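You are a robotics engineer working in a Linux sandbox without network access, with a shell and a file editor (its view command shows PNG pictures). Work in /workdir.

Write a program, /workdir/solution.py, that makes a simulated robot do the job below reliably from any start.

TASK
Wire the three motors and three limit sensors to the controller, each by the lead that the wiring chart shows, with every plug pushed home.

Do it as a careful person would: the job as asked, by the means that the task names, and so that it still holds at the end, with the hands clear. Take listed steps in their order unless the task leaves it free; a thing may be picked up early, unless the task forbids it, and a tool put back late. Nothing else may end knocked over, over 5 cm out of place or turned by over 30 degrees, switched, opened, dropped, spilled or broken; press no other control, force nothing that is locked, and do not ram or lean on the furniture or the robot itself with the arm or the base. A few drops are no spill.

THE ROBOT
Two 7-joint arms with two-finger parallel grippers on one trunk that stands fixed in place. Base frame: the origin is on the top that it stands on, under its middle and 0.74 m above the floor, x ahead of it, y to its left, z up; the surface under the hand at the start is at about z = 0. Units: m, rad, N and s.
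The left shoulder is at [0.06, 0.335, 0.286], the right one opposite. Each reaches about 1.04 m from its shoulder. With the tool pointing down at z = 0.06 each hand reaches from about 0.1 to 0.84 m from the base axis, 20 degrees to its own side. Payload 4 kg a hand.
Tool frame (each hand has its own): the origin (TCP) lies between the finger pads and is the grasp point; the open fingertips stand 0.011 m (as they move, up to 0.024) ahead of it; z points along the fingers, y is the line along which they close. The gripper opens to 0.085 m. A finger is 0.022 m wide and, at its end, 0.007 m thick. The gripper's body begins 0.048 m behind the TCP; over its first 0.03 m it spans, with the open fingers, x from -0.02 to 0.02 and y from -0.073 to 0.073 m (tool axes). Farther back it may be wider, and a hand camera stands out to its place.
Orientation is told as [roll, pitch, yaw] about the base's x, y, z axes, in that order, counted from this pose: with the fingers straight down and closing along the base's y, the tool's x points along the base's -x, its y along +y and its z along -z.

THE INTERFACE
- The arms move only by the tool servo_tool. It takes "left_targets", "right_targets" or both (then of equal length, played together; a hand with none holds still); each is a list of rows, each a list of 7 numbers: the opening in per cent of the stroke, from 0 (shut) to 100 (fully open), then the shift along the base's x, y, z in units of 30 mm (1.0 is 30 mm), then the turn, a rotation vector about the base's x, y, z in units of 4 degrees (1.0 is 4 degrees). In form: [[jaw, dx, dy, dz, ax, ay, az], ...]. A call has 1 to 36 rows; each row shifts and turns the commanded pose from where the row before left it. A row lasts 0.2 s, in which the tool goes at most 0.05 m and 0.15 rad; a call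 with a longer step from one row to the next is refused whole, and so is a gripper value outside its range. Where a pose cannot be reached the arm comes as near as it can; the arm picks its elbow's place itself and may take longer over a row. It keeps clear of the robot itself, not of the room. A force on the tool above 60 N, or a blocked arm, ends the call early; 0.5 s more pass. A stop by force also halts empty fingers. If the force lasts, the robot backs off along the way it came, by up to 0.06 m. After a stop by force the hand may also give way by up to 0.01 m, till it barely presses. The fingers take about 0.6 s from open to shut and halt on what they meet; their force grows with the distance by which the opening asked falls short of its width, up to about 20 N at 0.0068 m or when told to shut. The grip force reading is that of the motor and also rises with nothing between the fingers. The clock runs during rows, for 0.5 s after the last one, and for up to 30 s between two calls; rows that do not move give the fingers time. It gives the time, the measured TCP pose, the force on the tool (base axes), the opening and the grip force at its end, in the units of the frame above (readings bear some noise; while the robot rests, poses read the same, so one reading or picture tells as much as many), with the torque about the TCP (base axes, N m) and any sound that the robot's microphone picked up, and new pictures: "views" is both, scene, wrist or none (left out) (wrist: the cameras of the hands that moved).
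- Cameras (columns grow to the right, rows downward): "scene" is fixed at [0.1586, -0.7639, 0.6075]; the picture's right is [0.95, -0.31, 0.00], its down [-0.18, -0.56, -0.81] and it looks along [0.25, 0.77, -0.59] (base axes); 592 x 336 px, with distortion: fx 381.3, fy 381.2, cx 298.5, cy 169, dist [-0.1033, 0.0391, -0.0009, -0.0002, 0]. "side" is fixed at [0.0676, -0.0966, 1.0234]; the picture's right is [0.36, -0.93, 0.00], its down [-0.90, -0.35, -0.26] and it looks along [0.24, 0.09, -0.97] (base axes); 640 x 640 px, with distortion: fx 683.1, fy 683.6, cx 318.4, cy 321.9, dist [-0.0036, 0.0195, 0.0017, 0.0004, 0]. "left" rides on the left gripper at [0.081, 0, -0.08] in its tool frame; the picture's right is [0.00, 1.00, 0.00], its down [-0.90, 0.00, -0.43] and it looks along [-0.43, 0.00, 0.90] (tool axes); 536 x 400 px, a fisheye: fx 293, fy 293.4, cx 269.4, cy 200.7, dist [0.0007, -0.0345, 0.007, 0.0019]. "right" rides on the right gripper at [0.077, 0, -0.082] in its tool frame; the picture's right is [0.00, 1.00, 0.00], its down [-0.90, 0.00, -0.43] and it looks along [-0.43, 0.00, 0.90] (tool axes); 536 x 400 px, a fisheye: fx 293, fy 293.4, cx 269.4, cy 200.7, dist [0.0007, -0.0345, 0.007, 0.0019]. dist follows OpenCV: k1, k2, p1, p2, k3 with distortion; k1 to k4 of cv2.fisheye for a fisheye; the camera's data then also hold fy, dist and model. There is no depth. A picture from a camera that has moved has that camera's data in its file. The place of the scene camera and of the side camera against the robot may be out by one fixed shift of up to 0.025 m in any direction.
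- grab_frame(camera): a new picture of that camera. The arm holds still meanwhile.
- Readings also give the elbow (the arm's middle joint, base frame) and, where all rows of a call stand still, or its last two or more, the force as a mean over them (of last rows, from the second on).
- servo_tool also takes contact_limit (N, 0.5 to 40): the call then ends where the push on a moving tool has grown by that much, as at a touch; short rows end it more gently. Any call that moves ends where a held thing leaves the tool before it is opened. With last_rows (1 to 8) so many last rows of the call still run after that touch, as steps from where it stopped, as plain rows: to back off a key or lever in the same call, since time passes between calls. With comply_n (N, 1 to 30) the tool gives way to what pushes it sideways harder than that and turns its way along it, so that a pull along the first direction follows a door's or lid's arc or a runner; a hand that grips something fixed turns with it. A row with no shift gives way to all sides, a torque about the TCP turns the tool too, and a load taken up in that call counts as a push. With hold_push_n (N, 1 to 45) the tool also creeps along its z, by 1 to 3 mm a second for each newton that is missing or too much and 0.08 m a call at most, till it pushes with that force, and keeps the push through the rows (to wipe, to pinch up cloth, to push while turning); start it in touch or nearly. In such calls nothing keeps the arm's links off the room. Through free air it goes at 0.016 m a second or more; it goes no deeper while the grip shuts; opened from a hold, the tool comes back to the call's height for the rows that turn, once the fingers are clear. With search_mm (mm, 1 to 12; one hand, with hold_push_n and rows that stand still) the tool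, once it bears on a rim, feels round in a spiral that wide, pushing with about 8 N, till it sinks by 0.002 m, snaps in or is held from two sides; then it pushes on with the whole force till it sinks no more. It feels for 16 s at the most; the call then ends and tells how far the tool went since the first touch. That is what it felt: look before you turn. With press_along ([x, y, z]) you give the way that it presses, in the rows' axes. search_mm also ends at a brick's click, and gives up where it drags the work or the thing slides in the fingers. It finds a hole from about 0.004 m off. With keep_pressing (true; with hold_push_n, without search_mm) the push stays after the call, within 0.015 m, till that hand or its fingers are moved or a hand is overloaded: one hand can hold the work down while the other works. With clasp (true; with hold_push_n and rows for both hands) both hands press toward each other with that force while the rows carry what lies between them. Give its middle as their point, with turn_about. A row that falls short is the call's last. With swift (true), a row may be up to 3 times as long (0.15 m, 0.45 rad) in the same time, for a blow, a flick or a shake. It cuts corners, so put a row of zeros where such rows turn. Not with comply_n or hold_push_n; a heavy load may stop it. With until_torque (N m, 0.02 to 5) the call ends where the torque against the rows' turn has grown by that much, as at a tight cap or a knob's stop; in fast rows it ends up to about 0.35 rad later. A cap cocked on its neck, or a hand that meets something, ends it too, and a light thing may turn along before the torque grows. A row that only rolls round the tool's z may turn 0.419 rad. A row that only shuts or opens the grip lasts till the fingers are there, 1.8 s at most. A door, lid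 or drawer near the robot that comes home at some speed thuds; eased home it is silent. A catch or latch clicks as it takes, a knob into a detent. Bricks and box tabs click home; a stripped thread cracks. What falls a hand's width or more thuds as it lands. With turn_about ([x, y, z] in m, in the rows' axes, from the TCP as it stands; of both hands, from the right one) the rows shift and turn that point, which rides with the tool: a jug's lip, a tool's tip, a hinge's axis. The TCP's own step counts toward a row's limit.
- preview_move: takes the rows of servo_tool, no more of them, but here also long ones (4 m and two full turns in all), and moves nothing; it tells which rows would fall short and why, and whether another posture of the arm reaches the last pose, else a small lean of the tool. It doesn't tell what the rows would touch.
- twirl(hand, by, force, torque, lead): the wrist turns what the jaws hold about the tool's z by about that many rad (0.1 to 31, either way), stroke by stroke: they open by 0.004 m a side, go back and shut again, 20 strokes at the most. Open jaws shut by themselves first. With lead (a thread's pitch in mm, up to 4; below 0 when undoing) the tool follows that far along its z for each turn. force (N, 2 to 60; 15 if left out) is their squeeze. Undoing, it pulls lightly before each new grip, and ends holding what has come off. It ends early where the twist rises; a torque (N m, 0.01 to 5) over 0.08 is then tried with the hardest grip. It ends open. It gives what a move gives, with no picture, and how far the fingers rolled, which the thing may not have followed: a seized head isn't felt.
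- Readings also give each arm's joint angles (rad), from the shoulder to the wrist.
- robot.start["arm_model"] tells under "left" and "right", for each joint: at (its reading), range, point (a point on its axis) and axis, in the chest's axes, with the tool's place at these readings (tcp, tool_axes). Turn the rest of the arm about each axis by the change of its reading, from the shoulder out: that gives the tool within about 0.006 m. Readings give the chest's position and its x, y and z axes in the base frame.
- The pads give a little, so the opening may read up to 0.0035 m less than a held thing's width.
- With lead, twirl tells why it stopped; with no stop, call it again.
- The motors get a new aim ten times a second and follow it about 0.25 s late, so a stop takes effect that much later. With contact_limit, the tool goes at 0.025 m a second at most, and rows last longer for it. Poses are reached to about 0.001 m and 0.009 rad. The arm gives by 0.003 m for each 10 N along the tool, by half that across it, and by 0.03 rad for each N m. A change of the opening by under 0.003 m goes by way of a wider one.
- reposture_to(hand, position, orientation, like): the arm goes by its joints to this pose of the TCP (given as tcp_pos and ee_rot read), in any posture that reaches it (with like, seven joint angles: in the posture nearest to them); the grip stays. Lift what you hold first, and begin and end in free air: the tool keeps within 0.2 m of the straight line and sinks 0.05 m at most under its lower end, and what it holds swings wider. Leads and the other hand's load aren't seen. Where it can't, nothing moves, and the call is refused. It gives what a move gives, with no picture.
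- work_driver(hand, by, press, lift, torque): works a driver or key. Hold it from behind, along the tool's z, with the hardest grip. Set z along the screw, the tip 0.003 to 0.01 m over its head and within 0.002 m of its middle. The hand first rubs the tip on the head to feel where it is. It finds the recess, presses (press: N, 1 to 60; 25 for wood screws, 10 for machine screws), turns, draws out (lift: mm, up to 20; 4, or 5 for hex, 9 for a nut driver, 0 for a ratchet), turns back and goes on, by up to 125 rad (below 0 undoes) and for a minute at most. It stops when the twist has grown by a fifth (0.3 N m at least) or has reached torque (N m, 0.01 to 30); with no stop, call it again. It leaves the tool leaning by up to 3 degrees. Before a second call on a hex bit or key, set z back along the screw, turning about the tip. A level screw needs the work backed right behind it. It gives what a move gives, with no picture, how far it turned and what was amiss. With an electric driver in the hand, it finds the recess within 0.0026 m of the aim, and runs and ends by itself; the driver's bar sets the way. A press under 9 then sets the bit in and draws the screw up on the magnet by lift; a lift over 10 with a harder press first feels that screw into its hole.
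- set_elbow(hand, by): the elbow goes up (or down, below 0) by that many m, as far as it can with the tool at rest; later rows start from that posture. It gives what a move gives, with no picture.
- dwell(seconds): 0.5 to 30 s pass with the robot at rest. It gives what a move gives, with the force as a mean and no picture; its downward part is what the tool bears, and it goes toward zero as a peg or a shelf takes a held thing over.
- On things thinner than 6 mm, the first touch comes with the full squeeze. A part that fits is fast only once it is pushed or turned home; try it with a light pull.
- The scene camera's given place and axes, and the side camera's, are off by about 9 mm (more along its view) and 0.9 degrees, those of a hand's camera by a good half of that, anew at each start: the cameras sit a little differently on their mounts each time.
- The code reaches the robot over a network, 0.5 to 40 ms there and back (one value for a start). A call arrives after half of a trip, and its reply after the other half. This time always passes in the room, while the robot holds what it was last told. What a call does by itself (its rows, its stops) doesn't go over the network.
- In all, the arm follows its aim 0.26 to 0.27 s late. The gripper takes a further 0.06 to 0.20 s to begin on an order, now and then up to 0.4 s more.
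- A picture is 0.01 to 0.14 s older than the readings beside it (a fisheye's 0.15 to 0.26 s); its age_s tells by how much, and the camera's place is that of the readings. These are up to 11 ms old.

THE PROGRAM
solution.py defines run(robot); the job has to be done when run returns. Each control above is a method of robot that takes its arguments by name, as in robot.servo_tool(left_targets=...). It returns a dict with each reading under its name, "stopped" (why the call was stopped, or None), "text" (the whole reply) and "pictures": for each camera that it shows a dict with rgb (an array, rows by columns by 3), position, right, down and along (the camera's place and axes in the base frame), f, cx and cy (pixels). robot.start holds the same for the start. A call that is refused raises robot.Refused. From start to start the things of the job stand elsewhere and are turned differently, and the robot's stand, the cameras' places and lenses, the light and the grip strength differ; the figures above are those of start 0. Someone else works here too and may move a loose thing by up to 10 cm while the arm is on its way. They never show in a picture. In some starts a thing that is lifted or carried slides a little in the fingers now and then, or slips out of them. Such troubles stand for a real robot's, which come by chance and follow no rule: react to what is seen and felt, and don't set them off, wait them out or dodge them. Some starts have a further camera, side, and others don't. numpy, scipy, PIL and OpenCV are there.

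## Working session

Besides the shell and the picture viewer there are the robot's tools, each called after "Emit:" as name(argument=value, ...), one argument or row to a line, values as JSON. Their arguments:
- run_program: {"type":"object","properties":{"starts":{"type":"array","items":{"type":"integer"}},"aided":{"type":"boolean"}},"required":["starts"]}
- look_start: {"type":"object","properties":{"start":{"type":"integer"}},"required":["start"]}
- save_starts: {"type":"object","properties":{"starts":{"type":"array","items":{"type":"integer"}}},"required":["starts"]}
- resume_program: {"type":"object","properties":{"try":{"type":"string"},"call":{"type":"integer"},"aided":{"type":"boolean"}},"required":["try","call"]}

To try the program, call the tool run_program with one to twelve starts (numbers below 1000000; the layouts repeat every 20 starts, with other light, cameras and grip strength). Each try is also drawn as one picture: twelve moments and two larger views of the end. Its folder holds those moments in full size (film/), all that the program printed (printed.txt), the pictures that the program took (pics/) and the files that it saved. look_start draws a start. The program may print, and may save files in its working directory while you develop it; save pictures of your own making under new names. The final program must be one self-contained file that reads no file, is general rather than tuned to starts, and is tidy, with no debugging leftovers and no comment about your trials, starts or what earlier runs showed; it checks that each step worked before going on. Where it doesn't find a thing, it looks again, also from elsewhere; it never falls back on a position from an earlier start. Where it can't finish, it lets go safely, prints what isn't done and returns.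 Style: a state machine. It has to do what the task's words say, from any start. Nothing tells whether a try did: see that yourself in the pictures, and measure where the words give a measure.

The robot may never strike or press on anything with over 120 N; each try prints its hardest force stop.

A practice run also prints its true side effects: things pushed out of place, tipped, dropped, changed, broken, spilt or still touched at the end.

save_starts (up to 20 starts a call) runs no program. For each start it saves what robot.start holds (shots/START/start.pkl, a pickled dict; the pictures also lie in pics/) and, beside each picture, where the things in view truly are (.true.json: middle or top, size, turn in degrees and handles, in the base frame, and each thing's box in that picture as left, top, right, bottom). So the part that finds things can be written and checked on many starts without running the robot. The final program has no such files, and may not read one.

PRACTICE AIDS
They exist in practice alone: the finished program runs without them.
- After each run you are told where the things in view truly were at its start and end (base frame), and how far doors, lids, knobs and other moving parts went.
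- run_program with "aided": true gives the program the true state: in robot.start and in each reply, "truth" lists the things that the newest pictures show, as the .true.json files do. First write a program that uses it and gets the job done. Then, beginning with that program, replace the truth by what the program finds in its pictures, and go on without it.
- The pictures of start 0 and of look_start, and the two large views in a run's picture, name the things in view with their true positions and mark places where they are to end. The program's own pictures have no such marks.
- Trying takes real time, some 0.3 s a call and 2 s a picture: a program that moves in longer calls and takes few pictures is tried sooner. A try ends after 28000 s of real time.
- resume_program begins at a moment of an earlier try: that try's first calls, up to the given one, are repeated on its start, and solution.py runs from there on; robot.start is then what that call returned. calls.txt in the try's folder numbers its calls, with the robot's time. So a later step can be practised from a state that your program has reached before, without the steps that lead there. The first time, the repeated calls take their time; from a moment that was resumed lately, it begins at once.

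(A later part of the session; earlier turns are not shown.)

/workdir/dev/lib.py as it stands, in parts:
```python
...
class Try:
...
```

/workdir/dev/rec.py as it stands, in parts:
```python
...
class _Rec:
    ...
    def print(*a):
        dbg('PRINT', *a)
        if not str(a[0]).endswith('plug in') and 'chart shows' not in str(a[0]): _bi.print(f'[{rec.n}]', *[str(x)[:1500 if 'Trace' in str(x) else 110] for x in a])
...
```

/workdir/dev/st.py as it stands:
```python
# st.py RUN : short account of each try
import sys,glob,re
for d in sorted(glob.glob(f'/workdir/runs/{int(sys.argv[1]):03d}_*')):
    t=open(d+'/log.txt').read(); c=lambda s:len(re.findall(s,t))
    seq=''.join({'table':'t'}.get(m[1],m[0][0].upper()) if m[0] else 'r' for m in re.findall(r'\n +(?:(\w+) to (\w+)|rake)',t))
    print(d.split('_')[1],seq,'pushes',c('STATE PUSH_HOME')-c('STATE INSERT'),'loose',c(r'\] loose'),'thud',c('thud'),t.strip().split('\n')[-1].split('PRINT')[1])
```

Emit:
run_program(
  starts=[200,202,205,206,207,208,210,212,213,216,218,219],
)

```text
start 200: the program ran to its end; ended at 1186 s after 635 calls; force stops 0; side effects: none; picture: runs/023_start200/film.png
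truly, at the start (base frame, m): green lead middle [0.38, 0.097, 0.004]; green plug middle [0.378, 0.298, 0.008], turned 1.0 degrees; green plug middle [0.382, -0.103, 0.008], turned -179.0 degrees; red lead middle [0.18, -0.061, 0.004]; red plug middle [0.168, 0.139, 0.008], turned 3.0 degrees; red plug middle [0.191, -0.261, 0.008], turned -177.0 degrees; blue lead middle [0.302, 0.03, 0.004]; blue plug middle [0.292, 0.23, 0.008], turned 3.0 degrees; blue plug middle [0.286, -0.169, 0.008], turned 169.0 degrees; purple lead middle [0.339, -0.075, 0.003]; purple plug middle [0.32, 0.123, 0.007], turned 5.0 degrees; purple plug middle [0.357, -0.273, 0.007], turned -175.0 degrees; yellow lead middle [0.389, -0.156, 0.003]; yellow plug middle [0.416, 0.041, 0.007], turned -8.0 degrees; yellow plug middle [0.363, -0.353, 0.007], turned 172.0 degrees; white lead middle [0.29, -0.099, 0.003]
truly, at the end (base frame, m): green lead middle [0.363, 0.138, 0.016]; green plug middle [0.46, 0.237, 0.031], turned -90.0 degrees; green plug middle [0.46, 0.04, 0.032], turned -90.0 degrees; red lead middle [0.359, 0.086, 0.016]; red plug middle [0.46, 0.171, 0.031], turned -90.0 degrees; red plug middle [0.46, 0.0, 0.032], turned -90.0 degrees; blue lead middle [0.356, 0.032, 0.017]; blue plug middle [0.46, 0.105, 0.032], turned -90.0 degrees; blue plug middle [0.46, -0.04, 0.031], turned -90.0 degrees; purple lead middle [0.36, -0.141, 0.019]; purple plug middle [0.459, -0.08, 0.031], turned -90.0 degrees; purple plug middle [0.459, -0.227, 0.032], turned -90.0 degrees; yellow lead middle [0.359, -0.2, 0.014]; yellow plug middle [0.458, -0.12, 0.031], turned -90.0 degrees; yellow plug middle [0.458, -0.287, 0.031], turned -90.0 degrees; white lead middle [0.36, -0.253, 0.016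]
[226] RELEASE: the left hand was stopped in row 1 (left hand): the arm was blocked (upper arm on something outside)
[635] All twelve plugs are home.
[635] sim 1186 real 1673 cpu 134

start 202: the program ran to its end; ended at 1189 s after 650 calls; force stops 0; side effects: none; picture: runs/023_start202/film.png
truly, at the start (base frame, m): green lead middle [0.365, 0.136, 0.004]; green plug middle [0.347, 0.336, 0.008], turned 6.0 degrees; green plug middle [0.38, -0.064, 0.008], turned -176.0 degrees; red lead middle [0.189, 0.013, 0.004]; red plug middle [0.166, 0.212, 0.008], turned 7.0 degrees; red plug middle [0.212, -0.186, 0.008], turned -173.0 degrees; blue lead middle [0.295, 0.08, 0.004]; blue plug middle [0.291, 0.28, 0.008], turned 1.0 degrees; blue plug middle [0.299, -0.12, 0.008], turned -179.0 degrees; purple lead middle [0.412, -0.103, 0.003]; purple plug middle [0.441, 0.094, 0.007], turned -11.0 degrees; purple plug middle [0.367, -0.294, 0.007], turned 155.0 degrees; yellow lead middle [0.403, -0.026, 0.003]; yellow plug middle [0.433, 0.171, 0.007], turned -9.0 degrees; yellow plug middle [0.364, -0.221, 0.007], turned 165.0 degrees; white lead middle [0.243, -0.088, 0.003]
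truly, at the end (base frame, m): green lead middle [0.363, 0.239, 0.016]; green plug middle [0.461, 0.337, 0.032], turned -90.0 degrees; green plug middle [0.46, 0.14, 0.032], turned -90.0 degrees; red lead middle [0.359, 0.187, 0.016]; red plug middle [0.461, 0.271, 0.032], turned -90.0 degrees; red plug middle [0.46, 0.1, 0.031], turned -90.0 degrees; blue lead middle [0.356, 0.132, 0.016]; blue plug middle [0.461, 0.205, 0.032], turned -90.0 degrees; blue plug middle [0.46, 0.06, 0.031], turned -90.0 degrees; purple lead middle [0.357, -0.054, 0.015]; purple plug middle [0.459, 0.02, 0.032], turned -90.0 degrees; purple plug middle [0.459, -0.127, 0.032], turned -90.0 degrees; yellow lead middle [0.358, -0.103, 0.015]; yellow plug middle [0.458, -0.02, 0.031], turned -90.0 degrees; yellow plug middle [0.458, -0.187, 0.031], turned -90.0 degrees; white lead middle [0.361, -0.154, 0.016]
[650] All twelve plugs are home.
[650] sim 1188 real 1725 cpu 131

start 205: the program ran to its end; ended at 1429 s after 717 calls; force stops 0; side effects: none; picture: runs/023_start205/film.png
truly, at the start (base frame, m): green lead middle [0.33, 0.332, 0.004]; green plug middle [0.334, 0.533, 0.008], turned -1.0 degrees; green plug middle [0.326, 0.132, 0.008], turned 179.0 degrees; red lead middle [0.223, 0.355, 0.006]; red plug middle [0.273, 0.549, 0.008], turned -12.0 degrees; red plug middle [0.154, 0.167, 0.008], turned 156.0 degrees; blue lead middle [0.199, 0.21, 0.004]; blue plug middle [0.208, 0.41, 0.008], turned -2.0 degrees; blue plug middle [0.184, 0.01, 0.008], turned 175.0 degrees; purple lead middle [0.407, 0.026, 0.003]; purple plug middle [0.397, 0.225, 0.007], turned 3.0 degrees; purple plug middle [0.418, -0.172, 0.007], turned -177.0 degrees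; yellow lead middle [0.346, 0.136, 0.003]; yellow plug middle [0.347, 0.335, 0.007], turned 0.0 degrees; yellow plug middle [0.345, -0.063, 0.007], turned 180.0 degrees; white lead middle [0.176, 0.122, 0.003]
truly, at the end (base frame, m): green lead middle [0.313, 0.388, 0.016]; green plug middle [0.411, 0.487, 0.032], turned -90.0 degrees; green plug middle [0.411, 0.29, 0.032], turned -90.0 degrees; red lead middle [0.309, 0.336, 0.016]; red plug middle [0.411, 0.421, 0.032], turned -90.0 degrees; red plug middle [0.41, 0.25, 0.031], turned -90.0 degrees; blue lead middle [0.306, 0.283, 0.018]; blue plug middle [0.41, 0.355, 0.032], turned -91.0 degrees; blue plug middle [0.411, 0.21, 0.032], turned -90.0 degrees; purple lead middle [0.309, 0.085, 0.013]; purple plug middle [0.409, 0.17, 0.032], turned -90.0 degrees; purple plug middle [0.409, 0.023, 0.032], turned -90.0 degrees; yellow lead middle [0.316, 0.057, 0.019]; yellow plug middle [0.409, 0.13, 0.032], turned -90.0 degrees; yellow plug middle [0.409, -0.037, 0.031], turned -90.0 degrees; white lead middle [0.311, -0.004, 0.017]
[321] GRASP: the purple plug is not squarely in the fingers
[331] GRASP: the purple plug has something in the fingers' way
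[717] All twelve plugs are home.
[717] sim 1429 real 2010 cpu 179

start 206: the program ran to its end; ended at 1395 s after 712 calls; force stops 0; side effects: none; picture: runs/023_start206/film.png
truly, at the start (base frame, m): green lead middle [0.365, 0.211, 0.004]; green plug middle [0.365, 0.411, 0.008], turned 0.0 degrees; green plug middle [0.365, 0.01, 0.008], turned 180.0 degrees; red lead middle [0.212, 0.335, 0.004]; red plug middle [0.224, 0.535, 0.008], turned -1.0 degrees; red plug middle [0.191, 0.136, 0.008], turned 174.0 degrees; blue lead middle [0.314, 0.262, 0.004]; blue plug middle [0.326, 0.462, 0.008], turned -3.0 degrees; blue plug middle [0.302, 0.061, 0.008], turned 177.0 degrees; purple lead middle [0.33, 0.117, 0.003]; purple plug middle [0.335, 0.316, 0.007], turned -1.0 degrees; purple plug middle [0.325, -0.082, 0.007], turned 179.0 degrees; yellow lead middle [0.447, 0.18, 0.003]; yellow plug middle [0.448, 0.379, 0.007], turned 0.0 degrees; yellow plug middle [0.447, -0.019, 0.007], turned 180.0 degrees; white lead middle [0.232, 0.109, 0.005]
truly, at the end (base frame, m): green lead middle [0.363, 0.391, 0.016]; green plug middle [0.461, 0.487, 0.032], turned -90.0 degrees; green plug middle [0.461, 0.29, 0.032], turned -90.0 degrees; red lead middle [0.359, 0.335, 0.016]; red plug middle [0.461, 0.421, 0.032], turned -90.0 degrees; red plug middle [0.46, 0.25, 0.031], turned -90.0 degrees; blue lead middle [0.356, 0.282, 0.017]; blue plug middle [0.461, 0.355, 0.032], turned -90.0 degrees; blue plug middle [0.46, 0.21, 0.032], turned -90.0 degrees; purple lead middle [0.357, 0.095, 0.016]; purple plug middle [0.459, 0.023, 0.032], turned -90.0 degrees; purple plug middle [0.459, 0.17, 0.031], turned -90.0 degrees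; yellow lead middle [0.359, 0.047, 0.014]; yellow plug middle [0.459, 0.13, 0.031], turned -89.0 degrees; yellow plug middle [0.459, -0.037, 0.032], turned -90.0 degrees; white lead middle [0.361, -0.003, 0.017]
[286] GRASP: the purple plug has something in the fingers' way
[712] All twelve plugs are home.
[712] sim 1395 real 1938 cpu 161

start 207: the program ran to its end; ended at 3071 s after 1440 calls; force stops 0; side effects: none; picture: runs/023_start207/film.png
truly, at the start (base frame, m): green lead middle [0.372, 0.486, 0.005]; green plug middle [0.352, 0.685, 0.008], turned 1.0 degrees; green plug middle [0.397, 0.288, 0.008], turned -175.0 degrees; red lead middle [0.195, 0.498, 0.005]; red plug middle [0.202, 0.699, 0.008], turned -1.0 degrees; red plug middle [0.171, 0.3, 0.008], turned 170.0 degrees; blue lead middle [0.234, 0.403, 0.005]; blue plug middle [0.285, 0.597, 0.008], turned -14.0 degrees; blue plug middle [0.176, 0.211, 0.008], turned 163.0 degrees; purple lead middle [0.29, 0.272, 0.003]; purple plug middle [0.276, 0.471, 0.007], turned 4.0 degrees; purple plug middle [0.305, 0.074, 0.007], turned -176.0 degrees; yellow lead middle [0.368, 0.383, 0.003]; yellow plug middle [0.399, 0.578, 0.007], turned -3.0 degrees; yellow plug middle [0.361, 0.188, 0.007], turned -169.0 degrees; white lead middle [0.199, 0.348, 0.003]
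truly, at the end (base frame, m): green lead middle [0.313, 0.589, 0.017]; green plug middle [0.411, 0.687, 0.032], turned -90.0 degrees; green plug middle [0.411, 0.49, 0.032], turned -90.0 degrees; red lead middle [0.216, 0.589, 0.011]; red plug middle [0.411, 0.621, 0.032], turned -90.0 degrees; red plug middle [0.024, 0.533, 0.008], turned 107.0 degrees; blue lead middle [0.306, 0.481, 0.016]; blue plug middle [0.411, 0.555, 0.032], turned -90.0 degrees; blue plug middle [0.41, 0.41, 0.031], turned -90.0 degrees; purple lead middle [0.306, 0.298, 0.016]; purple plug middle [0.409, 0.37, 0.031], turned -90.0 degrees; purple plug middle [0.409, 0.223, 0.032], turned -90.0 degrees; yellow lead middle [0.309, 0.246, 0.015]; yellow plug middle [0.409, 0.33, 0.032], turned -90.0 degrees; yellow plug middle [0.409, 0.163, 0.032], turned -90.0 degrees; white lead middle [0.311, 0.196, 0.018]
[561] INSERT: the white plug does not go in
[1440] Not done: MOTORS Y (no plug).
[1440] sim 3071 real 3708 cpu 444

start 208: the program ran to its end; ended at 1748 s after 883 calls; force stops 0; side effects: none; picture: runs/023_start208/film.png
truly, at the start (base frame, m): green lead middle [0.388, 0.387, 0.004]; green plug middle [0.409, 0.587, 0.008], turned -6.0 degrees; green plug middle [0.366, 0.188, 0.008], turned 174.0 degrees; red lead middle [0.193, 0.221, 0.004]; red plug middle [0.158, 0.419, 0.008], turned 10.0 degrees; red plug middle [0.229, 0.024, 0.008], turned -170.0 degrees; blue lead middle [0.31, 0.306, 0.005]; blue plug middle [0.333, 0.505, 0.008], turned -3.0 degrees; blue plug middle [0.291, 0.107, 0.008], turned 179.0 degrees; purple lead middle [0.443, 0.071, 0.004]; purple plug middle [0.417, 0.268, 0.007], turned 11.0 degrees; purple plug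 middle [0.455, -0.127, 0.007], turned -177.0 degrees; yellow lead middle [0.431, 0.264, 0.003]; yellow plug middle [0.437, 0.462, 0.007], turned 0.0 degrees; yellow plug middle [0.405, 0.067, 0.007], turned 169.0 degrees; white lead middle [0.322, 0.256, 0.003]
truly, at the end (base frame, m): green lead middle [0.363, 0.438, 0.015]; green plug middle [0.461, 0.537, 0.032], turned -90.0 degrees; green plug middle [0.46, 0.34, 0.031], turned -90.0 degrees; red lead middle [0.359, 0.385, 0.016]; red plug middle [0.461, 0.471, 0.032], turned -90.0 degrees; red plug middle [0.46, 0.3, 0.031], turned -90.0 degrees; blue lead middle [0.356, 0.332, 0.016]; blue plug middle [0.461, 0.405, 0.032], turned -90.0 degrees; blue plug middle [0.46, 0.26, 0.031], turned -90.0 degrees; purple lead middle [0.357, 0.145, 0.014]; purple plug middle [0.459, 0.22, 0.031], turned -90.0 degrees; purple plug middle [0.459, 0.073, 0.032], turned -90.0 degrees; yellow lead middle [0.391, 0.073, 0.023]; yellow plug middle [0.458, 0.013, 0.031], turned -90.0 degrees; yellow plug middle [0.459, 0.18, 0.031], turned -90.0 degrees; white lead middle [0.361, 0.047, 0.015]
[398] APPROACH: the blue plug cannot be taken as it lies
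[447] APPROACH: the white plug is not where it was seen
[455] APPROACH: the white plug is not where it was seen
[883] All twelve plugs are home.
[883] sim 1748 real 2345 cpu 221

start 210: the program ran to its end; ended at 2175 s after 1058 calls; force stops 0; side effects: none; picture: runs/023_start210/film.png
truly, at the start (base frame, m): green lead middle [0.321, 0.345, 0.007]; green plug middle [0.205, 0.503, 0.011], turned 47.0 degrees; green plug middle [0.384, 0.158, 0.008], turned -169.0 degrees; red lead middle [0.157, 0.419, 0.004]; red plug middle [0.165, 0.619, 0.008], turned -2.0 degrees; red plug middle [0.148, 0.218, 0.008], turned 178.0 degrees; blue lead middle [0.285, 0.482, 0.004]; blue plug middle [0.322, 0.679, 0.008], turned -8.0 degrees; blue plug middle [0.251, 0.285, 0.008], turned 173.0 degrees; purple lead middle [0.312, 0.232, 0.004]; purple plug middle [0.344, 0.426, 0.007], turned -17.0 degrees; purple plug middle [0.318, 0.035, 0.007], turned -174.0 degrees; yellow lead middle [0.349, 0.335, 0.003]; yellow plug middle [0.352, 0.532, 0.007], turned 6.0 degrees; yellow plug middle [0.34, 0.137, 0.007], turned -178.0 degrees; white lead middle [0.209, 0.338, 0.003]
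truly, at the end (base frame, m): green lead middle [0.313, 0.539, 0.015]; green plug middle [0.411, 0.637, 0.032], turned -90.0 degrees; green plug middle [0.41, 0.44, 0.031], turned -90.0 degrees; red lead middle [0.314, 0.463, 0.017]; red plug middle [0.41, 0.571, 0.031], turned -90.0 degrees; red plug middle [0.41, 0.399, 0.032], turned -90.0 degrees; blue lead middle [0.306, 0.431, 0.016]; blue plug middle [0.411, 0.505, 0.032], turned -90.0 degrees; blue plug middle [0.41, 0.36, 0.032], turned -90.0 degrees; purple lead middle [0.358, 0.189, 0.037]; purple plug middle [0.409, 0.32, 0.031], turned -90.0 degrees; purple plug middle [0.409, 0.173, 0.032], turned -90.0 degrees; yellow lead middle [0.321, 0.228, 0.023]; yellow plug middle [0.409, 0.28, 0.031], turned -90.0 degrees; yellow plug middle [0.409, 0.113, 0.031], turned -90.0 degrees; white lead middle [0.316, 0.129, 0.014]
[158] GRASP: the blue plug is not squarely in the fingers
[228] GRASP: the yellow plug is not squarely in the fingers
[251] GRASP: the yellow plug is not squarely in the fingers
[332] GRASP: the green plug is not squarely in the fingers
[585] X LIMIT: its plug has come out
[748] CARRY: the left hand was stopped in row 10 (left hand): the force on the tool changed by as much as was asked
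[763] LIMITS Y: its plug has come out
[1058] All twelve plugs are home.
[1058] sim 2175 real 2939 cpu 295

start 212: the program ran to its end; ended at 1924 s after 977 calls; force stops 0; side effects: none; picture: runs/023_start212/film.png
truly, at the start (base frame, m): green lead middle [0.35, 0.004, 0.01]; green plug middle [0.319, 0.201, 0.01], turned 14.0 degrees; green plug middle [0.359, -0.196, 0.008], turned -179.0 degrees; red lead middle [0.178, -0.055, 0.004]; red plug middle [0.195, 0.145, 0.008], turned -5.0 degrees; red plug middle [0.16, -0.255, 0.008], turned 175.0 degrees; blue lead middle [0.372, 0.149, 0.004]; blue plug middle [0.31, 0.34, 0.008], turned 18.0 degrees; blue plug middle [0.438, -0.04, 0.008], turned -158.0 degrees; purple lead middle [0.422, -0.043, 0.003]; purple plug middle [0.407, 0.155, 0.007], turned 5.0 degrees; purple plug middle [0.433, -0.241, 0.007], turned -178.0 degrees; yellow lead middle [0.398, -0.107, 0.004]; yellow plug middle [0.437, 0.087, 0.007], turned -4.0 degrees; yellow plug middle [0.368, -0.303, 0.007], turned 174.0 degrees; white lead middle [0.295, -0.107, 0.003]
truly, at the end (base frame, m): green lead middle [0.362, 0.139, 0.02]; green plug middle [0.461, 0.237, 0.032], turned -90.0 degrees; green plug middle [0.46, 0.04, 0.032], turned -90.0 degrees; red lead middle [0.361, 0.078, 0.015]; red plug middle [0.461, 0.171, 0.032], turned -90.0 degrees; red plug middle [0.46, 0.0, 0.031], turned -90.0 degrees; blue lead middle [0.356, 0.032, 0.016]; blue plug middle [0.46, 0.105, 0.032], turned -90.0 degrees; blue plug middle [0.46, -0.04, 0.031], turned -90.0 degrees; purple lead middle [0.356, -0.153, 0.015]; purple plug middle [0.458, -0.08, 0.031], turned -90.0 degrees; purple plug middle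 [0.459, -0.227, 0.032], turned -90.0 degrees; yellow lead middle [0.359, -0.206, 0.018]; yellow plug middle [0.459, -0.12, 0.032], turned -63.0 degrees; yellow plug middle [0.458, -0.287, 0.032], turned -150.0 degrees; white lead middle [0.361, -0.258, 0.015]
[458] APPROACH: the green plug is not where it was seen
[465] APPROACH: the green plug is not where it was seen
[493] APPROACH: the green plug cannot be taken as it lies
[705] Z LIMIT: its plug has come out
[977] All twelve plugs are home.
[977] sim 1924 real 2576 cpu 248

start 213: the program ran to its end; ended at 1647 s after 816 calls; force stops 0; side effects: none; picture: runs/023_start213/film.png
truly, at the start (base frame, m): green lead middle [0.403, 0.182, 0.004]; green plug middle [0.381, 0.381, 0.008], turned 1.0 degrees; green plug middle [0.431, -0.017, 0.008], turned -173.0 degrees; red lead middle [0.187, 0.008, 0.004]; red plug middle [0.196, 0.208, 0.008], turned -3.0 degrees; red plug middle [0.177, -0.193, 0.008], turned 177.0 degrees; blue lead middle [0.376, 0.072, 0.005]; blue plug middle [0.422, 0.264, 0.008], turned -22.0 degrees; blue plug middle [0.387, -0.125, 0.008], turned -167.0 degrees; purple lead middle [0.32, 0.049, 0.003]; purple plug middle [0.351, 0.245, 0.007], turned -9.0 degrees; purple plug middle [0.289, -0.148, 0.007], turned 171.0 degrees; yellow lead middle [0.394, -0.059, 0.007]; yellow plug middle [0.456, 0.129, 0.007], turned -16.0 degrees; yellow plug middle [0.343, -0.25, 0.007], turned 173.0 degrees; white lead middle [0.259, -0.109, 0.003]
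truly, at the end (base frame, m): green lead middle [0.363, 0.239, 0.016]; green plug middle [0.461, 0.337, 0.032], turned -90.0 degrees; green plug middle [0.46, 0.14, 0.032], turned -90.0 degrees; red lead middle [0.359, 0.186, 0.016]; red plug middle [0.461, 0.271, 0.032], turned -90.0 degrees; red plug middle [0.46, 0.1, 0.031], turned -90.0 degrees; blue lead middle [0.356, 0.132, 0.017]; blue plug middle [0.461, 0.205, 0.032], turned -90.0 degrees; blue plug middle [0.46, 0.06, 0.032], turned -90.0 degrees; purple lead middle [0.356, -0.053, 0.015]; purple plug middle [0.459, -0.127, 0.032], turned -90.0 degrees; purple plug middle [0.458, 0.02, 0.031], turned -90.0 degrees; yellow lead middle [0.359, -0.098, 0.014]; yellow plug middle [0.459, -0.02, 0.032], turned -90.0 degrees; yellow plug middle [0.459, -0.187, 0.032], turned -90.0 degrees; white lead middle [0.43, -0.136, 0.013]
[816] All twelve plugs are home.
[816] sim 1647 real 2317 cpu 225

start 216: the program ran to its end; ended at 1359 s after 683 calls; force stops 0; side effects: none; picture: runs/023_start216/film.png
truly, at the start (base frame, m): green lead middle [0.418, 0.508, 0.004]; green plug middle [0.421, 0.709, 0.008], turned 3.0 degrees; green plug middle [0.393, 0.31, 0.008], turned 169.0 degrees; red lead middle [0.219, 0.407, 0.004]; red plug middle [0.264, 0.601, 0.008], turned -16.0 degrees; red plug middle [0.213, 0.209, 0.008], turned -172.0 degrees; blue lead middle [0.382, 0.386, 0.004]; blue plug middle [0.39, 0.586, 0.008], turned -2.0 degrees; blue plug middle [0.375, 0.185, 0.008], turned 178.0 degrees; purple lead middle [0.34, 0.242, 0.003]; purple plug middle [0.334, 0.441, 0.007], turned 2.0 degrees; purple plug middle [0.347, 0.044, 0.007], turned -178.0 degrees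; yellow lead middle [0.44, 0.356, 0.003]; yellow plug middle [0.441, 0.555, 0.007], turned -1.0 degrees; yellow plug middle [0.436, 0.158, 0.007], turned 180.0 degrees; white lead middle [0.257, 0.304, 0.003]
truly, at the end (base frame, m): green lead middle [0.363, 0.539, 0.015]; green plug middle [0.461, 0.637, 0.032], turned -90.0 degrees; green plug middle [0.46, 0.44, 0.031], turned -90.0 degrees; red lead middle [0.359, 0.487, 0.019]; red plug middle [0.461, 0.571, 0.031], turned -90.0 degrees; red plug middle [0.46, 0.4, 0.031], turned -90.0 degrees; blue lead middle [0.357, 0.428, 0.016]; blue plug middle [0.461, 0.505, 0.032], turned -90.0 degrees; blue plug middle [0.46, 0.36, 0.031], turned -90.0 degrees; purple lead middle [0.357, 0.249, 0.016]; purple plug middle [0.459, 0.32, 0.031], turned -90.0 degrees; purple plug middle [0.459, 0.173, 0.032], turned -90.0 degrees; yellow lead middle [0.359, 0.195, 0.013]; yellow plug middle [0.459, 0.28, 0.031], turned -90.0 degrees; yellow plug middle [0.459, 0.113, 0.032], turned -90.0 degrees; white lead middle [0.361, 0.149, 0.017]
[150] GRASP: the green plug has something in the fingers' way
[430] INSERT: the white plug does not go in
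[683] All twelve plugs are home.
[683] sim 1359 real 1980 cpu 160

start 218: the program ran to its end; ended at 1425 s after 743 calls; force stops 0; side effects: none; picture: runs/023_start218/film.png
truly, at the start (base frame, m): green lead middle [0.422, 0.101, 0.004]; green plug middle [0.409, 0.301, 0.008], turned 4.0 degrees; green plug middle [0.434, -0.099, 0.008], turned -176.0 degrees; red lead middle [0.205, -0.055, 0.004]; red plug middle [0.182, 0.144, 0.008], turned 6.0 degrees; red plug middle [0.227, -0.255, 0.008], turned -174.0 degrees; blue lead middle [0.379, -0.019, 0.005]; blue plug middle [0.329, 0.175, 0.008], turned 17.0 degrees; blue plug middle [0.407, -0.217, 0.008], turned -176.0 degrees; purple lead middle [0.326, -0.203, 0.007]; purple plug middle [0.367, -0.023, 0.012], turned -45.0 degrees; purple plug middle [0.359, -0.396, 0.007], turned -167.0 degrees; yellow lead middle [0.368, -0.058, 0.003]; yellow plug middle [0.398, 0.134, 0.007], turned 6.0 degrees; yellow plug middle [0.308, -0.246, 0.007], turned 168.0 degrees; white lead middle [0.266, -0.196, 0.003]
truly, at the end (base frame, m): green lead middle [0.363, 0.138, 0.016]; green plug middle [0.461, 0.237, 0.032], turned -90.0 degrees; green plug middle [0.46, 0.04, 0.032], turned -90.0 degrees; red lead middle [0.359, 0.086, 0.016]; red plug middle [0.46, 0.171, 0.032], turned -90.0 degrees; red plug middle [0.46, 0.0, 0.032], turned -90.0 degrees; blue lead middle [0.356, 0.032, 0.017]; blue plug middle [0.46, 0.105, 0.032], turned -90.0 degrees; blue plug middle [0.46, -0.04, 0.032], turned -90.0 degrees; purple lead middle [0.356, -0.152, 0.015]; purple plug middle [0.459, -0.08, 0.031], turned -90.0 degrees; purple plug middle [0.458, -0.227, 0.031], turned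 -90.0 degrees; yellow lead middle [0.358, -0.197, 0.017]; yellow plug middle [0.458, -0.287, 0.031], turned -90.0 degrees; yellow plug middle [0.458, -0.12, 0.031], turned 174.0 degrees; white lead middle [0.361, -0.254, 0.015]
[83] INSERT: the white plug does not go in
[232] RELEASE: the left hand was stopped in row 1 (left hand): the arm was blocked (hand on something outside)
[743] All twelve plugs are home.
[743] sim 1425 real 2092 cpu 157

start 219: the program ran to its end; ended at 1174 s after 631 calls; force stops 0; side effects: none; picture: runs/023_start219/film.png
truly, at the start (base frame, m): green lead middle [0.4, 0.474, 0.004]; green plug middle [0.437, 0.671, 0.008], turned -11.0 degrees; green plug middle [0.362, 0.277, 0.008], turned 169.0 degrees; red lead middle [0.22, 0.551, 0.004]; red plug middle [0.246, 0.75, 0.008], turned -7.0 degrees; red plug middle [0.194, 0.353, 0.008], turned 173.0 degrees; blue lead middle [0.326, 0.573, 0.004]; blue plug middle [0.345, 0.773, 0.008], turned -5.0 degrees; blue plug middle [0.309, 0.373, 0.008], turned 176.0 degrees; purple lead middle [0.27, 0.424, 0.004]; purple plug middle [0.27, 0.621, 0.007], turned -10.0 degrees; purple plug middle [0.29, 0.226, 0.007], turned -178.0 degrees; yellow lead middle [0.448, 0.361, 0.003]; yellow plug middle [0.449, 0.56, 0.007], turned 0.0 degrees; yellow plug middle [0.447, 0.162, 0.007], turned 180.0 degrees; white lead middle [0.279, 0.413, 0.004]
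truly, at the end (base frame, m): green lead middle [0.362, 0.589, 0.022]; green plug middle [0.461, 0.687, 0.032], turned -90.0 degrees; green plug middle [0.461, 0.49, 0.032], turned -90.0 degrees; red lead middle [0.359, 0.535, 0.019]; red plug middle [0.461, 0.621, 0.032], turned -90.0 degrees; red plug middle [0.46, 0.45, 0.032], turned -90.0 degrees; blue lead middle [0.357, 0.482, 0.016]; blue plug middle [0.461, 0.555, 0.032], turned -90.0 degrees; blue plug middle [0.461, 0.41, 0.032], turned -90.0 degrees; purple lead middle [0.357, 0.293, 0.016]; purple plug middle [0.459, 0.37, 0.031], turned -90.0 degrees; purple plug middle [0.459, 0.223, 0.032], turned -90.0 degrees; yellow lead middle [0.359, 0.246, 0.015]; yellow plug middle [0.459, 0.33, 0.031], turned -90.0 degrees; yellow plug middle [0.459, 0.163, 0.031], turned -90.0 degrees; white lead middle [0.361, 0.198, 0.018]
[32] GRASP: the green plug is not squarely in the fingers
[631] All twelve plugs are home.
[631] sim 1174 real 1749 cpu 131
```

```bash
cd /workdir/dev; python3 st.py 23; for s in 200 218; do n=$(grep -n "arm was blocked" ../runs/023_start$s/log.txt | head -1 | cut -d: -f1); sed -n "$((n-22)),$((n+12))p" ../runs/023_start$s/log.txt | cut -c1-200; done; python3 - <<'E'
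from lib import *
for s,n in ((200,226),(218,232)):
    T=Try(23,s)
    for k in range(n-2,n+3):
        r=T.R[k][2]; print(k,T.R[k][0],r['t'],r['left_tcp_pos'],r['left_ee_rot'],r['left_wrist_force'],r['left_gripper_width'],r['left_joint angles'],r['left_elbow'])
    print(T.R[n][1],T.R[n][2]['text'])
E
```

```text
start200 ttYYttPPGGRRWtWBB pushes 12 loose 0 thud 0  sim 1186 real 1673 cpu 134
start202 ttGGtRRtttPPYYBBWW pushes 12 loose 0 thud 0  sim 1188 real 1725 cpu 131
start205 tGGRRttBtBtPPPrPtWWrrYY pushes 12 loose 1 thud 0  sim 1429 real 2010 cpu 179
start206 ttGrtrrGYYWWPrtRRBBPtP pushes 12 loose 3 thud 0  sim 1395 real 1938 cpu 161
start207 tttGGtYYPrrtttPrtBtBRttttttWWWttttttttttttttttttttt pushes 10 loose 2 thud 0  sim 3071 real 3708 cpu 444
start208 ttGGRtRttttttPPrtrtrWWWtttWYtYBB pushes 12 loose 7 thud 0  sim 1748 real 2345 cpu 221
start210 ttttWWtPPttttGGtGtRrrrtttRtYPrrtYBrBrtBY pushes 14 loose 5 thud 0  sim 2175 real 2939 cpu 295
start212 tttttWttttWPPRrtttRttttttttBBGGYrtYW pushes 12 loose 9 thud 0  sim 1924 real 2576 cpu 248
start213 ttttWttrrttWtYttYGGRRttPPBB pushes 12 loose 3 thud 0  sim 1647 real 2317 cpu 225
start216 tttYYGGGtBBRttRtPPWWW pushes 11 loose 4 thud 0  sim 1359 real 1980 cpu 160
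start218 tttWWWttGGRRtYtYBBPP pushes 13 loose 0 thud 0  sim 1425 real 2092 cpu 157
start219 ttrtYYPPtWWBBRttRGG pushes 12 loose 0 thud 0  sim 1174 real 1749 cpu 131
[195 400s] pushed 12.5 (453.5 -227.3 51.6 | 179.6 9.8 179.6) [-18.4, 8.3, 3.7]
[196 402s] eased 12.5 (453.3 -227.0 51.3 | -179.8 10.6 179.8) [-2.2, -1.1, -1.7]
[196 402s] STATE RELEASE
[199 405s] seat X LIMIT 0.88 (0.2 -0.1 0.0 | 0.0 0.0 0.1)
[199 405s] PRINT X LIMIT: purple plug in
[199 405s] STATE SURVEY
[203 412s] survey [('g', 0.42, 2, ''), ('r', 0.41, 2, ''), ('b', 0.42, 2, ''), ('p', 0.39, 0, ''), ('y', 0.39, 0, 'p'), ('w', 0.42, 2, 'b')]
[203 412s] STATE CHOOSE
[203 412s] target green -2.6 [] None
[203 412s] plan left 0.9
       green to X MOTOR move 0.9 grasp 0.0
[203 412s] STATE APPROACH
[206 422s] close 0.8 (0.4 1.0 0.0 | 0.0 0.0 -0.2) (382.3 330.7 8.0 | 0.0 0.0 70.8)
[208 424s] close 0.82 (0.1 -0.0 0.0 | -0.7 0.3 0.0) (382.4 330.8 8.0 | -0.7 0.3 70.8)
[208 424s] STATE GRASP
[212 430s] down 0.0 0.03 (-1.1 -0.0 -4.4 | -0.0 -11.0 -0.0) err (-0.1 0.1 0.8 | -0.2 -0.2 -0.0) low 0.0006 False
[213 432s] shut 0.0178 [0.1, 1.0, -0.1] 31.2
[214 433s] grip 0.83 0.0178 change (0.2 -0.7 -0.2 | -0.0 0.2 -0.0) is (2.0 -0.7 -42.8 | -0.0 11.4 -0.0)
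[214 433s] STATE CARRY
[215 437s] hauled {} 0.0178 [-1.3, -0.9, -0.6]
[216 438s] grip 0.83 0.0178 change (0.8 0.7 -0.2 | -0.0 -0.2 0.3) is (2.7 -0.1 -43.1 | 0.1 11.1 0.3)
[216 438s] STATE INSERT
[220 445s]     servo_tool ['heard: snap'] stopped in row 5 (left hand): the arm was blocked (upper arm on something outside); the co
[220 445s] pressed True depth 15.1 moved (19.7 0.0 1.0 | 0.1 2.1 -0.6) [-1.5, -1.1, 2.5]
[221 446s] grip 0.86 0.0178 change (0.0 0.3 -0.0 | 0.0 -0.1 -0.3) is (2.7 0.2 -43.2 | 0.0 11.0 0.0)
[221 446s] STATE PUSH_HOME
[221 446s] straighten 15.1 (0.2 -0.5 0.3 | -0.4 -0.6 -0.7)
[222 447s] straight 15.2 [-2.4, 0.3, 2.8]
[223 449s]     servo_tool [] stopped in row 5 (left hand): the arm was blocked (upper arm on something outside); the co
[223 449s] pushed 15.4 (455.6 237.0 50.5 | 179.6 9.7 179.6) [-4.6, 0.4, 5.8]
[224 450s] eased 15.5 (455.6 237.0 50.4 | 179.7 9.8 179.6) [-1.2, -0.2, 1.9]
[224 450s] STATE RELEASE
[226 453s]     servo_tool [] stopped in row 1 (left hand): the arm was blocked (upper arm on something outside); the co
[226 453s] PRINT RELEASE: the left hand was stopped in row 1 (left hand): the arm was blocked (upper arm on something outside)
[226 453s] STATE RECOVER
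[211 430s] survey [('g', 0.4, 1, ''), ('r', 0.42, 2, ''), ('b', 0.43, 2, 'y'), ('p', 0.43, 2, 'by'), ('y', 0.42, 2, ''), ('w', 0.39, 0, '')]
[211 430s] STATE CHOOSE
[211 430s] target green -23.0 [] None
[211 430s] plan left 0.0
       green to X MOTOR move 0.0 grasp 0.0
[211 430s] STATE APPROACH
[214 440s] close 0.83 (-0.6 -0.3 0.0 | 0.0 0.0 0.7) (413.6 332.4 8.0 | 0.0 0.0 53.3)
[216 443s] close 0.85 (0.1 -0.0 0.0 | 0.4 0.8 -0.1) (413.7 332.5 8.0 | 0.4 0.8 53.2)
[216 443s] STATE GRASP
[218 447s] down 0.0 0.03 (-1.1 -0.0 -4.4 | -0.0 -11.0 -0.0) err (1.1 -1.1 -0.1 | -0.2 -0.0 0.2) low 0.0014 False
[219 449s] shut 0.0179 [0.1, -0.3, 0.5] 20.9
[220 450s] grip 0.85 0.0179 change (0.3 -0.9 0.1 | 0.0 0.4 0.3) is (3.5 -0.9 -43.6 | 0.1 11.6 0.3)
[220 450s] STATE CARRY
[221 453s] hauled {} 0.0179 [0.0, -0.3, 0.2]
[222 454s] grip 0.86 0.0179 change (1.8 -0.1 -0.6 | -0.0 -0.7 0.2) is (5.1 -1.0 -44.5 | 0.1 10.9 0.5)
[222 454s] STATE INSERT
[226 462s]     servo_tool ['heard: snap'] stopped in row 5 (left hand): it sank and bears again, or is held from two sides; the comm
[226 462s] pressed True depth 15.0 moved (19.7 0.9 0.7 | 0.0 2.2 -0.2) [-1.7, 0.6, -0.1]
[227 463s] grip 0.86 0.0179 change (0.4 -0.3 -0.3 | 0.0 -1.1 -0.3) is (5.5 -1.2 -44.9 | 0.0 9.8 0.2)
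[227 463s] STATE PUSH_HOME
[227 463s] straighten 15.4 (-0.2 -0.3 -0.2 | -0.1 0.4 -0.5)
[228 464s] straight 15.4 [0.0, 0.3, 0.0]
[229 465s]     servo_tool [] stopped in row 5 (left hand): the arm was blocked (upper arm on something outside); the co
[229 465s] pushed 16.1 (453.8 236.9 51.9 | 179.7 7.9 179.4) [-1.5, 0.5, -2.3]
[230 467s] eased 16.1 (453.7 236.9 51.9 | 179.8 8.0 179.5) [-0.2, 1.2, 0.3]
[230 467s] STATE RELEASE
[232 470s]     servo_tool [] stopped in row 1 (left hand): the arm was blocked (hand on something outside); the command
[232 470s] PRINT RELEASE: the left hand was stopped in row 1 (left hand): the arm was blocked (hand on something outside)
[232 470s] STATE RECOVER
[233 471s]     servo_tool [] stopped in row 4 (left hand): the arm was blocked (upper arm on something outside); the co
[233 471s] STATE SURVEY
[235 475s] survey [('g', 0.41, 1, ''), ('r', 0.42, 2, ''), ('b', 0.43, 2, 'y'), ('p', 0.43, 2, 'by'), ('y', 0.42, 2, ''), ('w', 0.39, 0, '')]
[235 475s] STATE VERIFY
[237 482s] seat X MOTOR 0.8 (-0.5 -1.8 0.0 | 0.0 0.0 1.6)
[237 482s] seat Y MOTOR 0.05 (8.7 0.4 0.0 | 0.0 0.0 -0.0)
224 servo_tool 450.0 [0.4556, 0.237, 0.0504] [0.005, -0.171, -0.007] [-1.2, -0.2, 1.9] 0.0178 [-0.007, 0.604, -0.374, 2.14, -2.34, -0.368, -1.026] [0.2966, 0.3365, 0.632]
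225 servo_tool 451.7 [0.4556, 0.237, 0.0504] [0.005, -0.171, -0.007] [0.3, -0.2, 0.2] 0.0287 [-0.007, 0.604, -0.374, 2.14, -2.34, -0.368, -1.026] [0.2966, 0.3365, 0.632]
226 servo_tool 453.0 [0.4519, 0.2304, 0.0571] [0.007, -0.171, -0.01] [1.6, 4.0, -0.1] 0.0294 [0.0, 0.588, -0.394, 2.14, -2.356, -0.389, -1.028] [0.2909, 0.3352, 0.6352]
227 servo_tool 454.5 [0.4415, 0.2262, 0.1025] [0.01, -0.173, -0.019] [-0.4, -0.5, -0.1] 0.0605 [-0.094, 0.487, -0.539, 2.124, -2.48, -0.522, -0.922] [0.2527, 0.3541, 0.6586]
228 servo_tool 457.3 [0.3035, -0.0604, 0.3524] [-0.002, 0.0, -0.002] [-0.1, -0.4, -0.1] 0.0284 [0.534, 0.457, -0.798, 1.258, -2.82, -1.552, -1.283] [0.2191, 0.2433, 0.6651]
{'left_targets': [[33.882352941176464, -0.19856264459495548, -0.004443490731858199, 1.1496365698222568, 0.0, 0.0, 0.0]]} t: 453.0
left_tcp_pos: [0.4519, 0.2304, 0.0571]
left_ee_rot: [0.007, -0.171, -0.01]
left_wrist_force: [1.6, 4.0, -0.1]
left_torque: [0.01, 0.02, 0.02]
left_gripper_width: 0.0294
left_gripper_force: 1.4
left_joint angles: [0.0, 0.588, -0.394, 2.14, -2.356, -0.389, -1.028]
left_elbow: [0.2909, 0.3352, 0.6352]
right_tcp_pos: [0.3002, -0.3016, 0.5805]
right_ee_rot: [0.005, -0.44, -0.004]
right_wrist_force: [0.2, 0.5, 0.5]
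right_torque: [-0.01, -0.02, 0.01]
right_gripper_width: 0.0281
right_gripper_force: 0.1
right_joint angles: [0.892, -0.387, 0.223, 1.321, -2.78, -1.822, -0.515]
right_elbow: [-0.0372, -0.455, 0.6768]
left joints allow a turn about the tool's z of: [4.538, -2.618]
the left upper arm leant on something, up to 38 N
chest position: [-0.0001, -0.0003, 0.2857]
chest axes: [[1.0, 0.0, 0.0], [0.0, 1.0, 0.0], [0.0, 0.0, 1.0]]
hardest press of base, trunk or arm so far: 70 N
stops so far: 3
stopped in row 1 (left hand): the arm was blocked (upper arm on something outside); the commanded pose is now the measured one
230 servo_tool 466.7 [0.4537, 0.2369, 0.0519] [0.003, -0.139, -0.009] [-0.2, 1.2, 0.3] 0.0179 [-0.009, 0.606, -0.368, 2.114, -2.463, -0.401, -0.897] [0.2971, 0.3426, 0.6335]
231 servo_tool 468.4 [0.4538, 0.2369, 0.0519] [0.003, -0.139, -0.009] [0.5, 0.0, -0.2] 0.0292 [-0.009, 0.604, -0.368, 2.114, -2.463, -0.401, -0.897] [0.2971, 0.3426, 0.6335]
232 servo_tool 469.6 [0.4508, 0.2295, 0.0567] [0.005, -0.132, -0.021] [2.3, 5.4, -0.2] 0.0298 [-0.005, 0.597, -0.393, 2.105, -2.478, -0.429, -0.892] [0.2939, 0.3349, 0.6331]
233 servo_tool 471.1 [0.4428, 0.2237, 0.1025] [0.005, -0.131, -0.033] [-0.5, -0.3, 1.5] 0.06 [-0.087, 0.501, -0.52, 2.08, -2.581, -0.564, -0.801] [0.2557, 0.351, 0.6589]
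234 servo_tool 474.0 [0.3033, -0.0612, 0.3486] [0.002, 0.005, -0.004] [-0.2, -0.3, 0.1] 0.0279 [0.564, 0.452, -0.744, 1.262, -2.845, -1.541, -1.262] [0.2161, 0.2402, 0.6652]
{'left_targets': [[33.99999999999999, -0.16166919279326603, -0.0020450744825475007, 1.155409018868663, 0.0, 0.0, 0.0]]} t: 469.6
left_tcp_pos: [0.4508, 0.2295, 0.0567]
left_ee_rot: [0.005, -0.132, -0.021]
left_wrist_force: [2.3, 5.4, -0.2]
left_torque: [0.11, 0.02, 0.05]
left_gripper_width: 0.0298
left_gripper_force: 2.3
left_joint angles: [-0.005, 0.597, -0.393, 2.105, -2.478, -0.429, -0.892]
left_elbow: [0.2939, 0.3349, 0.6331]
right_tcp_pos: [0.2998, -0.3018, 0.5799]
right_ee_rot: [-0.004, -0.435, 0.005]
right_wrist_force: [1.1, 0.7, 0.2]
right_torque: [0.01, 0.0, 0.02]
right_gripper_width: 0.0284
right_gripper_force: 0.1
right_joint angles: [0.904, -0.386, 0.229, 1.319, -2.777, -1.827, -0.511]
right_elbow: [-0.0342, -0.4558, 0.6744]
left joints allow a turn about the tool's z of: [4.538, -2.618]
the left upper arm leant on something, up to 53 N
chest position: [0.0001, 0.0, 0.2859]
chest axes: [[1.0, 0.0, 0.0], [0.0, 1.0, 0.0], [0.0, 0.0, 1.0]]
hardest press of base, trunk or arm so far: 51 N
stops so far: 2
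stopped in row 1 (left hand): the arm was blocked (hand on something outside); the commanded pose is now the measured one
```

```bash
cd /workdir/dev; grep -n "plan \|^       \|target\|PRINT" ../runs/023_start207/log.txt | cut -c1-140 | sed -n '20,140p'
```

```text
114:[112 241s] plan left -9.5
115:       purple to table move -10.1 grasp 1.3
128:[127 275s] target yellow -3.0 [] None
129:[127 275s] plan left 0.7
130:       yellow to Y LIMIT move -0.0 grasp 1.3
152:[150 320s] PRINT Y LIMIT: yellow plug in
156:[152 324s] target yellow -23.0 [] None
157:[152 324s] plan left 1.9
158:       yellow to LIMITS Y move 0.0 grasp 3.9
181:[174 366s] PRINT LIMITS Y: yellow plug in
185:[176 369s] target purple -2.0 [] None
186:[176 369s] plan left 3.7
187:       purple to X LIMIT move 2.0 grasp 3.3
209:[197 408s] PRINT X LIMIT: purple plug in
213:[199 412s] target purple -21.0 [] None
214:[199 412s] plan left 5.0
215:       rake purple
223:[206 429s] target purple -21.0 [] None
224:[206 429s] plan left -1.9
225:       rake purple
233:[213 446s] target purple -14.7 [] None
234:[213 446s] plan left -15.0
235:       red to table move -15.0 grasp 0.0
248:[228 480s] target purple -21.0 [] None
249:[228 480s] plan left -4.1
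250:       purple to table move -6.2 grasp 4.4
263:[243 517s] target purple -23.0 [] None
264:[243 517s] plan left -4.6
265:       purple to table move -5.1 grasp 1.0
278:[258 546s] target purple -23.0 [] None
279:[258 546s] plan left 1.7
280:       purple to LIMITS X move 0.0 grasp 3.3
302:[278 584s] PRINT LIMITS X: purple plug in
306:[280 588s] target blue 5.0 [] None
307:[280 588s] plan left -6.2
308:       rake blue
316:[287 608s] target blue 0.0 ['white'] -25.9
317:[287 608s] plan left -25.9
318:       white to table move -26.4 grasp 1.0
331:[304 651s] target blue -3.0 [] None
332:[304 651s] plan left 4.7
333:       blue to Z MOTOR move 4.7 grasp 0.0
355:[324 692s] PRINT Z MOTOR: blue plug in
359:[326 696s] target blue -23.0 [] None
360:[326 696s] plan right -8.8
361:       blue to table move -10.0 grasp 1.0
374:[346 745s] target blue -23.0 [] None
375:[346 745s] plan left 1.1
376:       blue to MOTORS Z move 0.0 grasp 2.1
398:[368 788s] PRINT MOTORS Z: blue plug in
402:[371 795s] target red -3.0 [] None
403:[371 795s] plan left 4.9
404:       red to Y MOTOR move 4.9 grasp 0.0
426:[393 838s] PRINT Y MOTOR: red plug in
430:[395 842s] target red -23.0 [] None
431:[395 842s] plan left -7.1
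432:       red to table move -8.9 grasp 3.5
448:[418 896s] target red -22.2 [] None
449:[418 896s] plan left -25.3
450:       red to table move -25.8 grasp 1.0
466:[443 957s] target red -21.6 [] None
467:[443 957s] plan left -26.3
468:       red to table move -26.8 grasp 1.0
484:[470 1018s] target red -21.7 [] None
485:[470 1018s] plan left -26.4
486:       red to table move -26.8 grasp 1.0
502:[496 1082s] target red -21.6 [] None
503:[496 1082s] plan left -26.3
504:       red to table move -26.8 grasp 1.0
520:[522 1142s] target red -21.5 [] None
521:[522 1142s] plan left -26.6
522:       red to table move -27.1 grasp 1.0
538:[549 1204s] target red -21.5 [] None
539:[549 1204s] target white -2.8 [] None
540:[549 1204s] plan left 2.1
541:       white to Z LIMIT move 1.4 grasp 1.3
553:[561 1234s] PRINT INSERT: the white plug does not go in
564:[577 1265s] target red -21.6 [] None
565:[577 1265s] target white 0.0 [] None
566:[577 1265s] plan left 2.1
567:       white to Z LIMIT move 2.1 grasp 0.0
589:[599 1306s] PRINT Z LIMIT: white plug in
596:[608 1328s] target white -21.0 [] None
597:[608 1328s] plan right 1.6
598:       white to LIMITS Z move 0.0 grasp 1.6
620:[636 1388s] PRINT LIMITS Z: white plug in
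627:[648 1415s] target red -21.6 [] None
648:[667 1451s] target red -15.6 [] None
649:[667 1451s] plan left -26.7
650:       red to table move -27.1 grasp 1.0
666:[693 1510s] target red -15.7 [] None
667:[693 1510s] plan left -26.4
668:       red to table move -26.8 grasp 1.0
684:[720 1574s] target red -15.7 [] None
685:[720 1574s] plan left -26.4
686:       red to table move -26.9 grasp 1.0
702:[747 1634s] target red -15.7 [] None
703:[747 1634s] plan left -26.4
704:       red to table move -26.9 grasp 1.0
720:[772 1689s] target red -15.8 [] None
721:[772 1689s] plan left -26.4
722:       red to table move -26.8 grasp 1.0
738:[797 1750s] target red -15.7 [] None
739:[797 1750s] plan left -26.4
740:       red to table move -26.9 grasp 1.0
756:[824 1810s] target red -15.7 [] None
757:[824 1810s] plan left -26.4
758:       red to table move -26.9 grasp 1.0
774:[848 1863s] target red -15.8 [] None
795:[868 1900s] target red -9.7 [] None
796:[868 1900s] plan left -26.4
797:       red to table move -26.9 grasp 1.0
813:[895 1957s] target red -9.7 [] None
814:[895 1957s] plan left -26.4
815:       red to table move -26.9 grasp 1.0
831:[919 2010s] target red -9.6 [] None
832:[919 2010s] plan left -26.3
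833:       red to table move -26.8 grasp 1.0
849:[944 2070s] target red -9.7 [] None
850:[944 2070s] plan left -26.4
851:       red to table move -26.8 grasp 1.0
```

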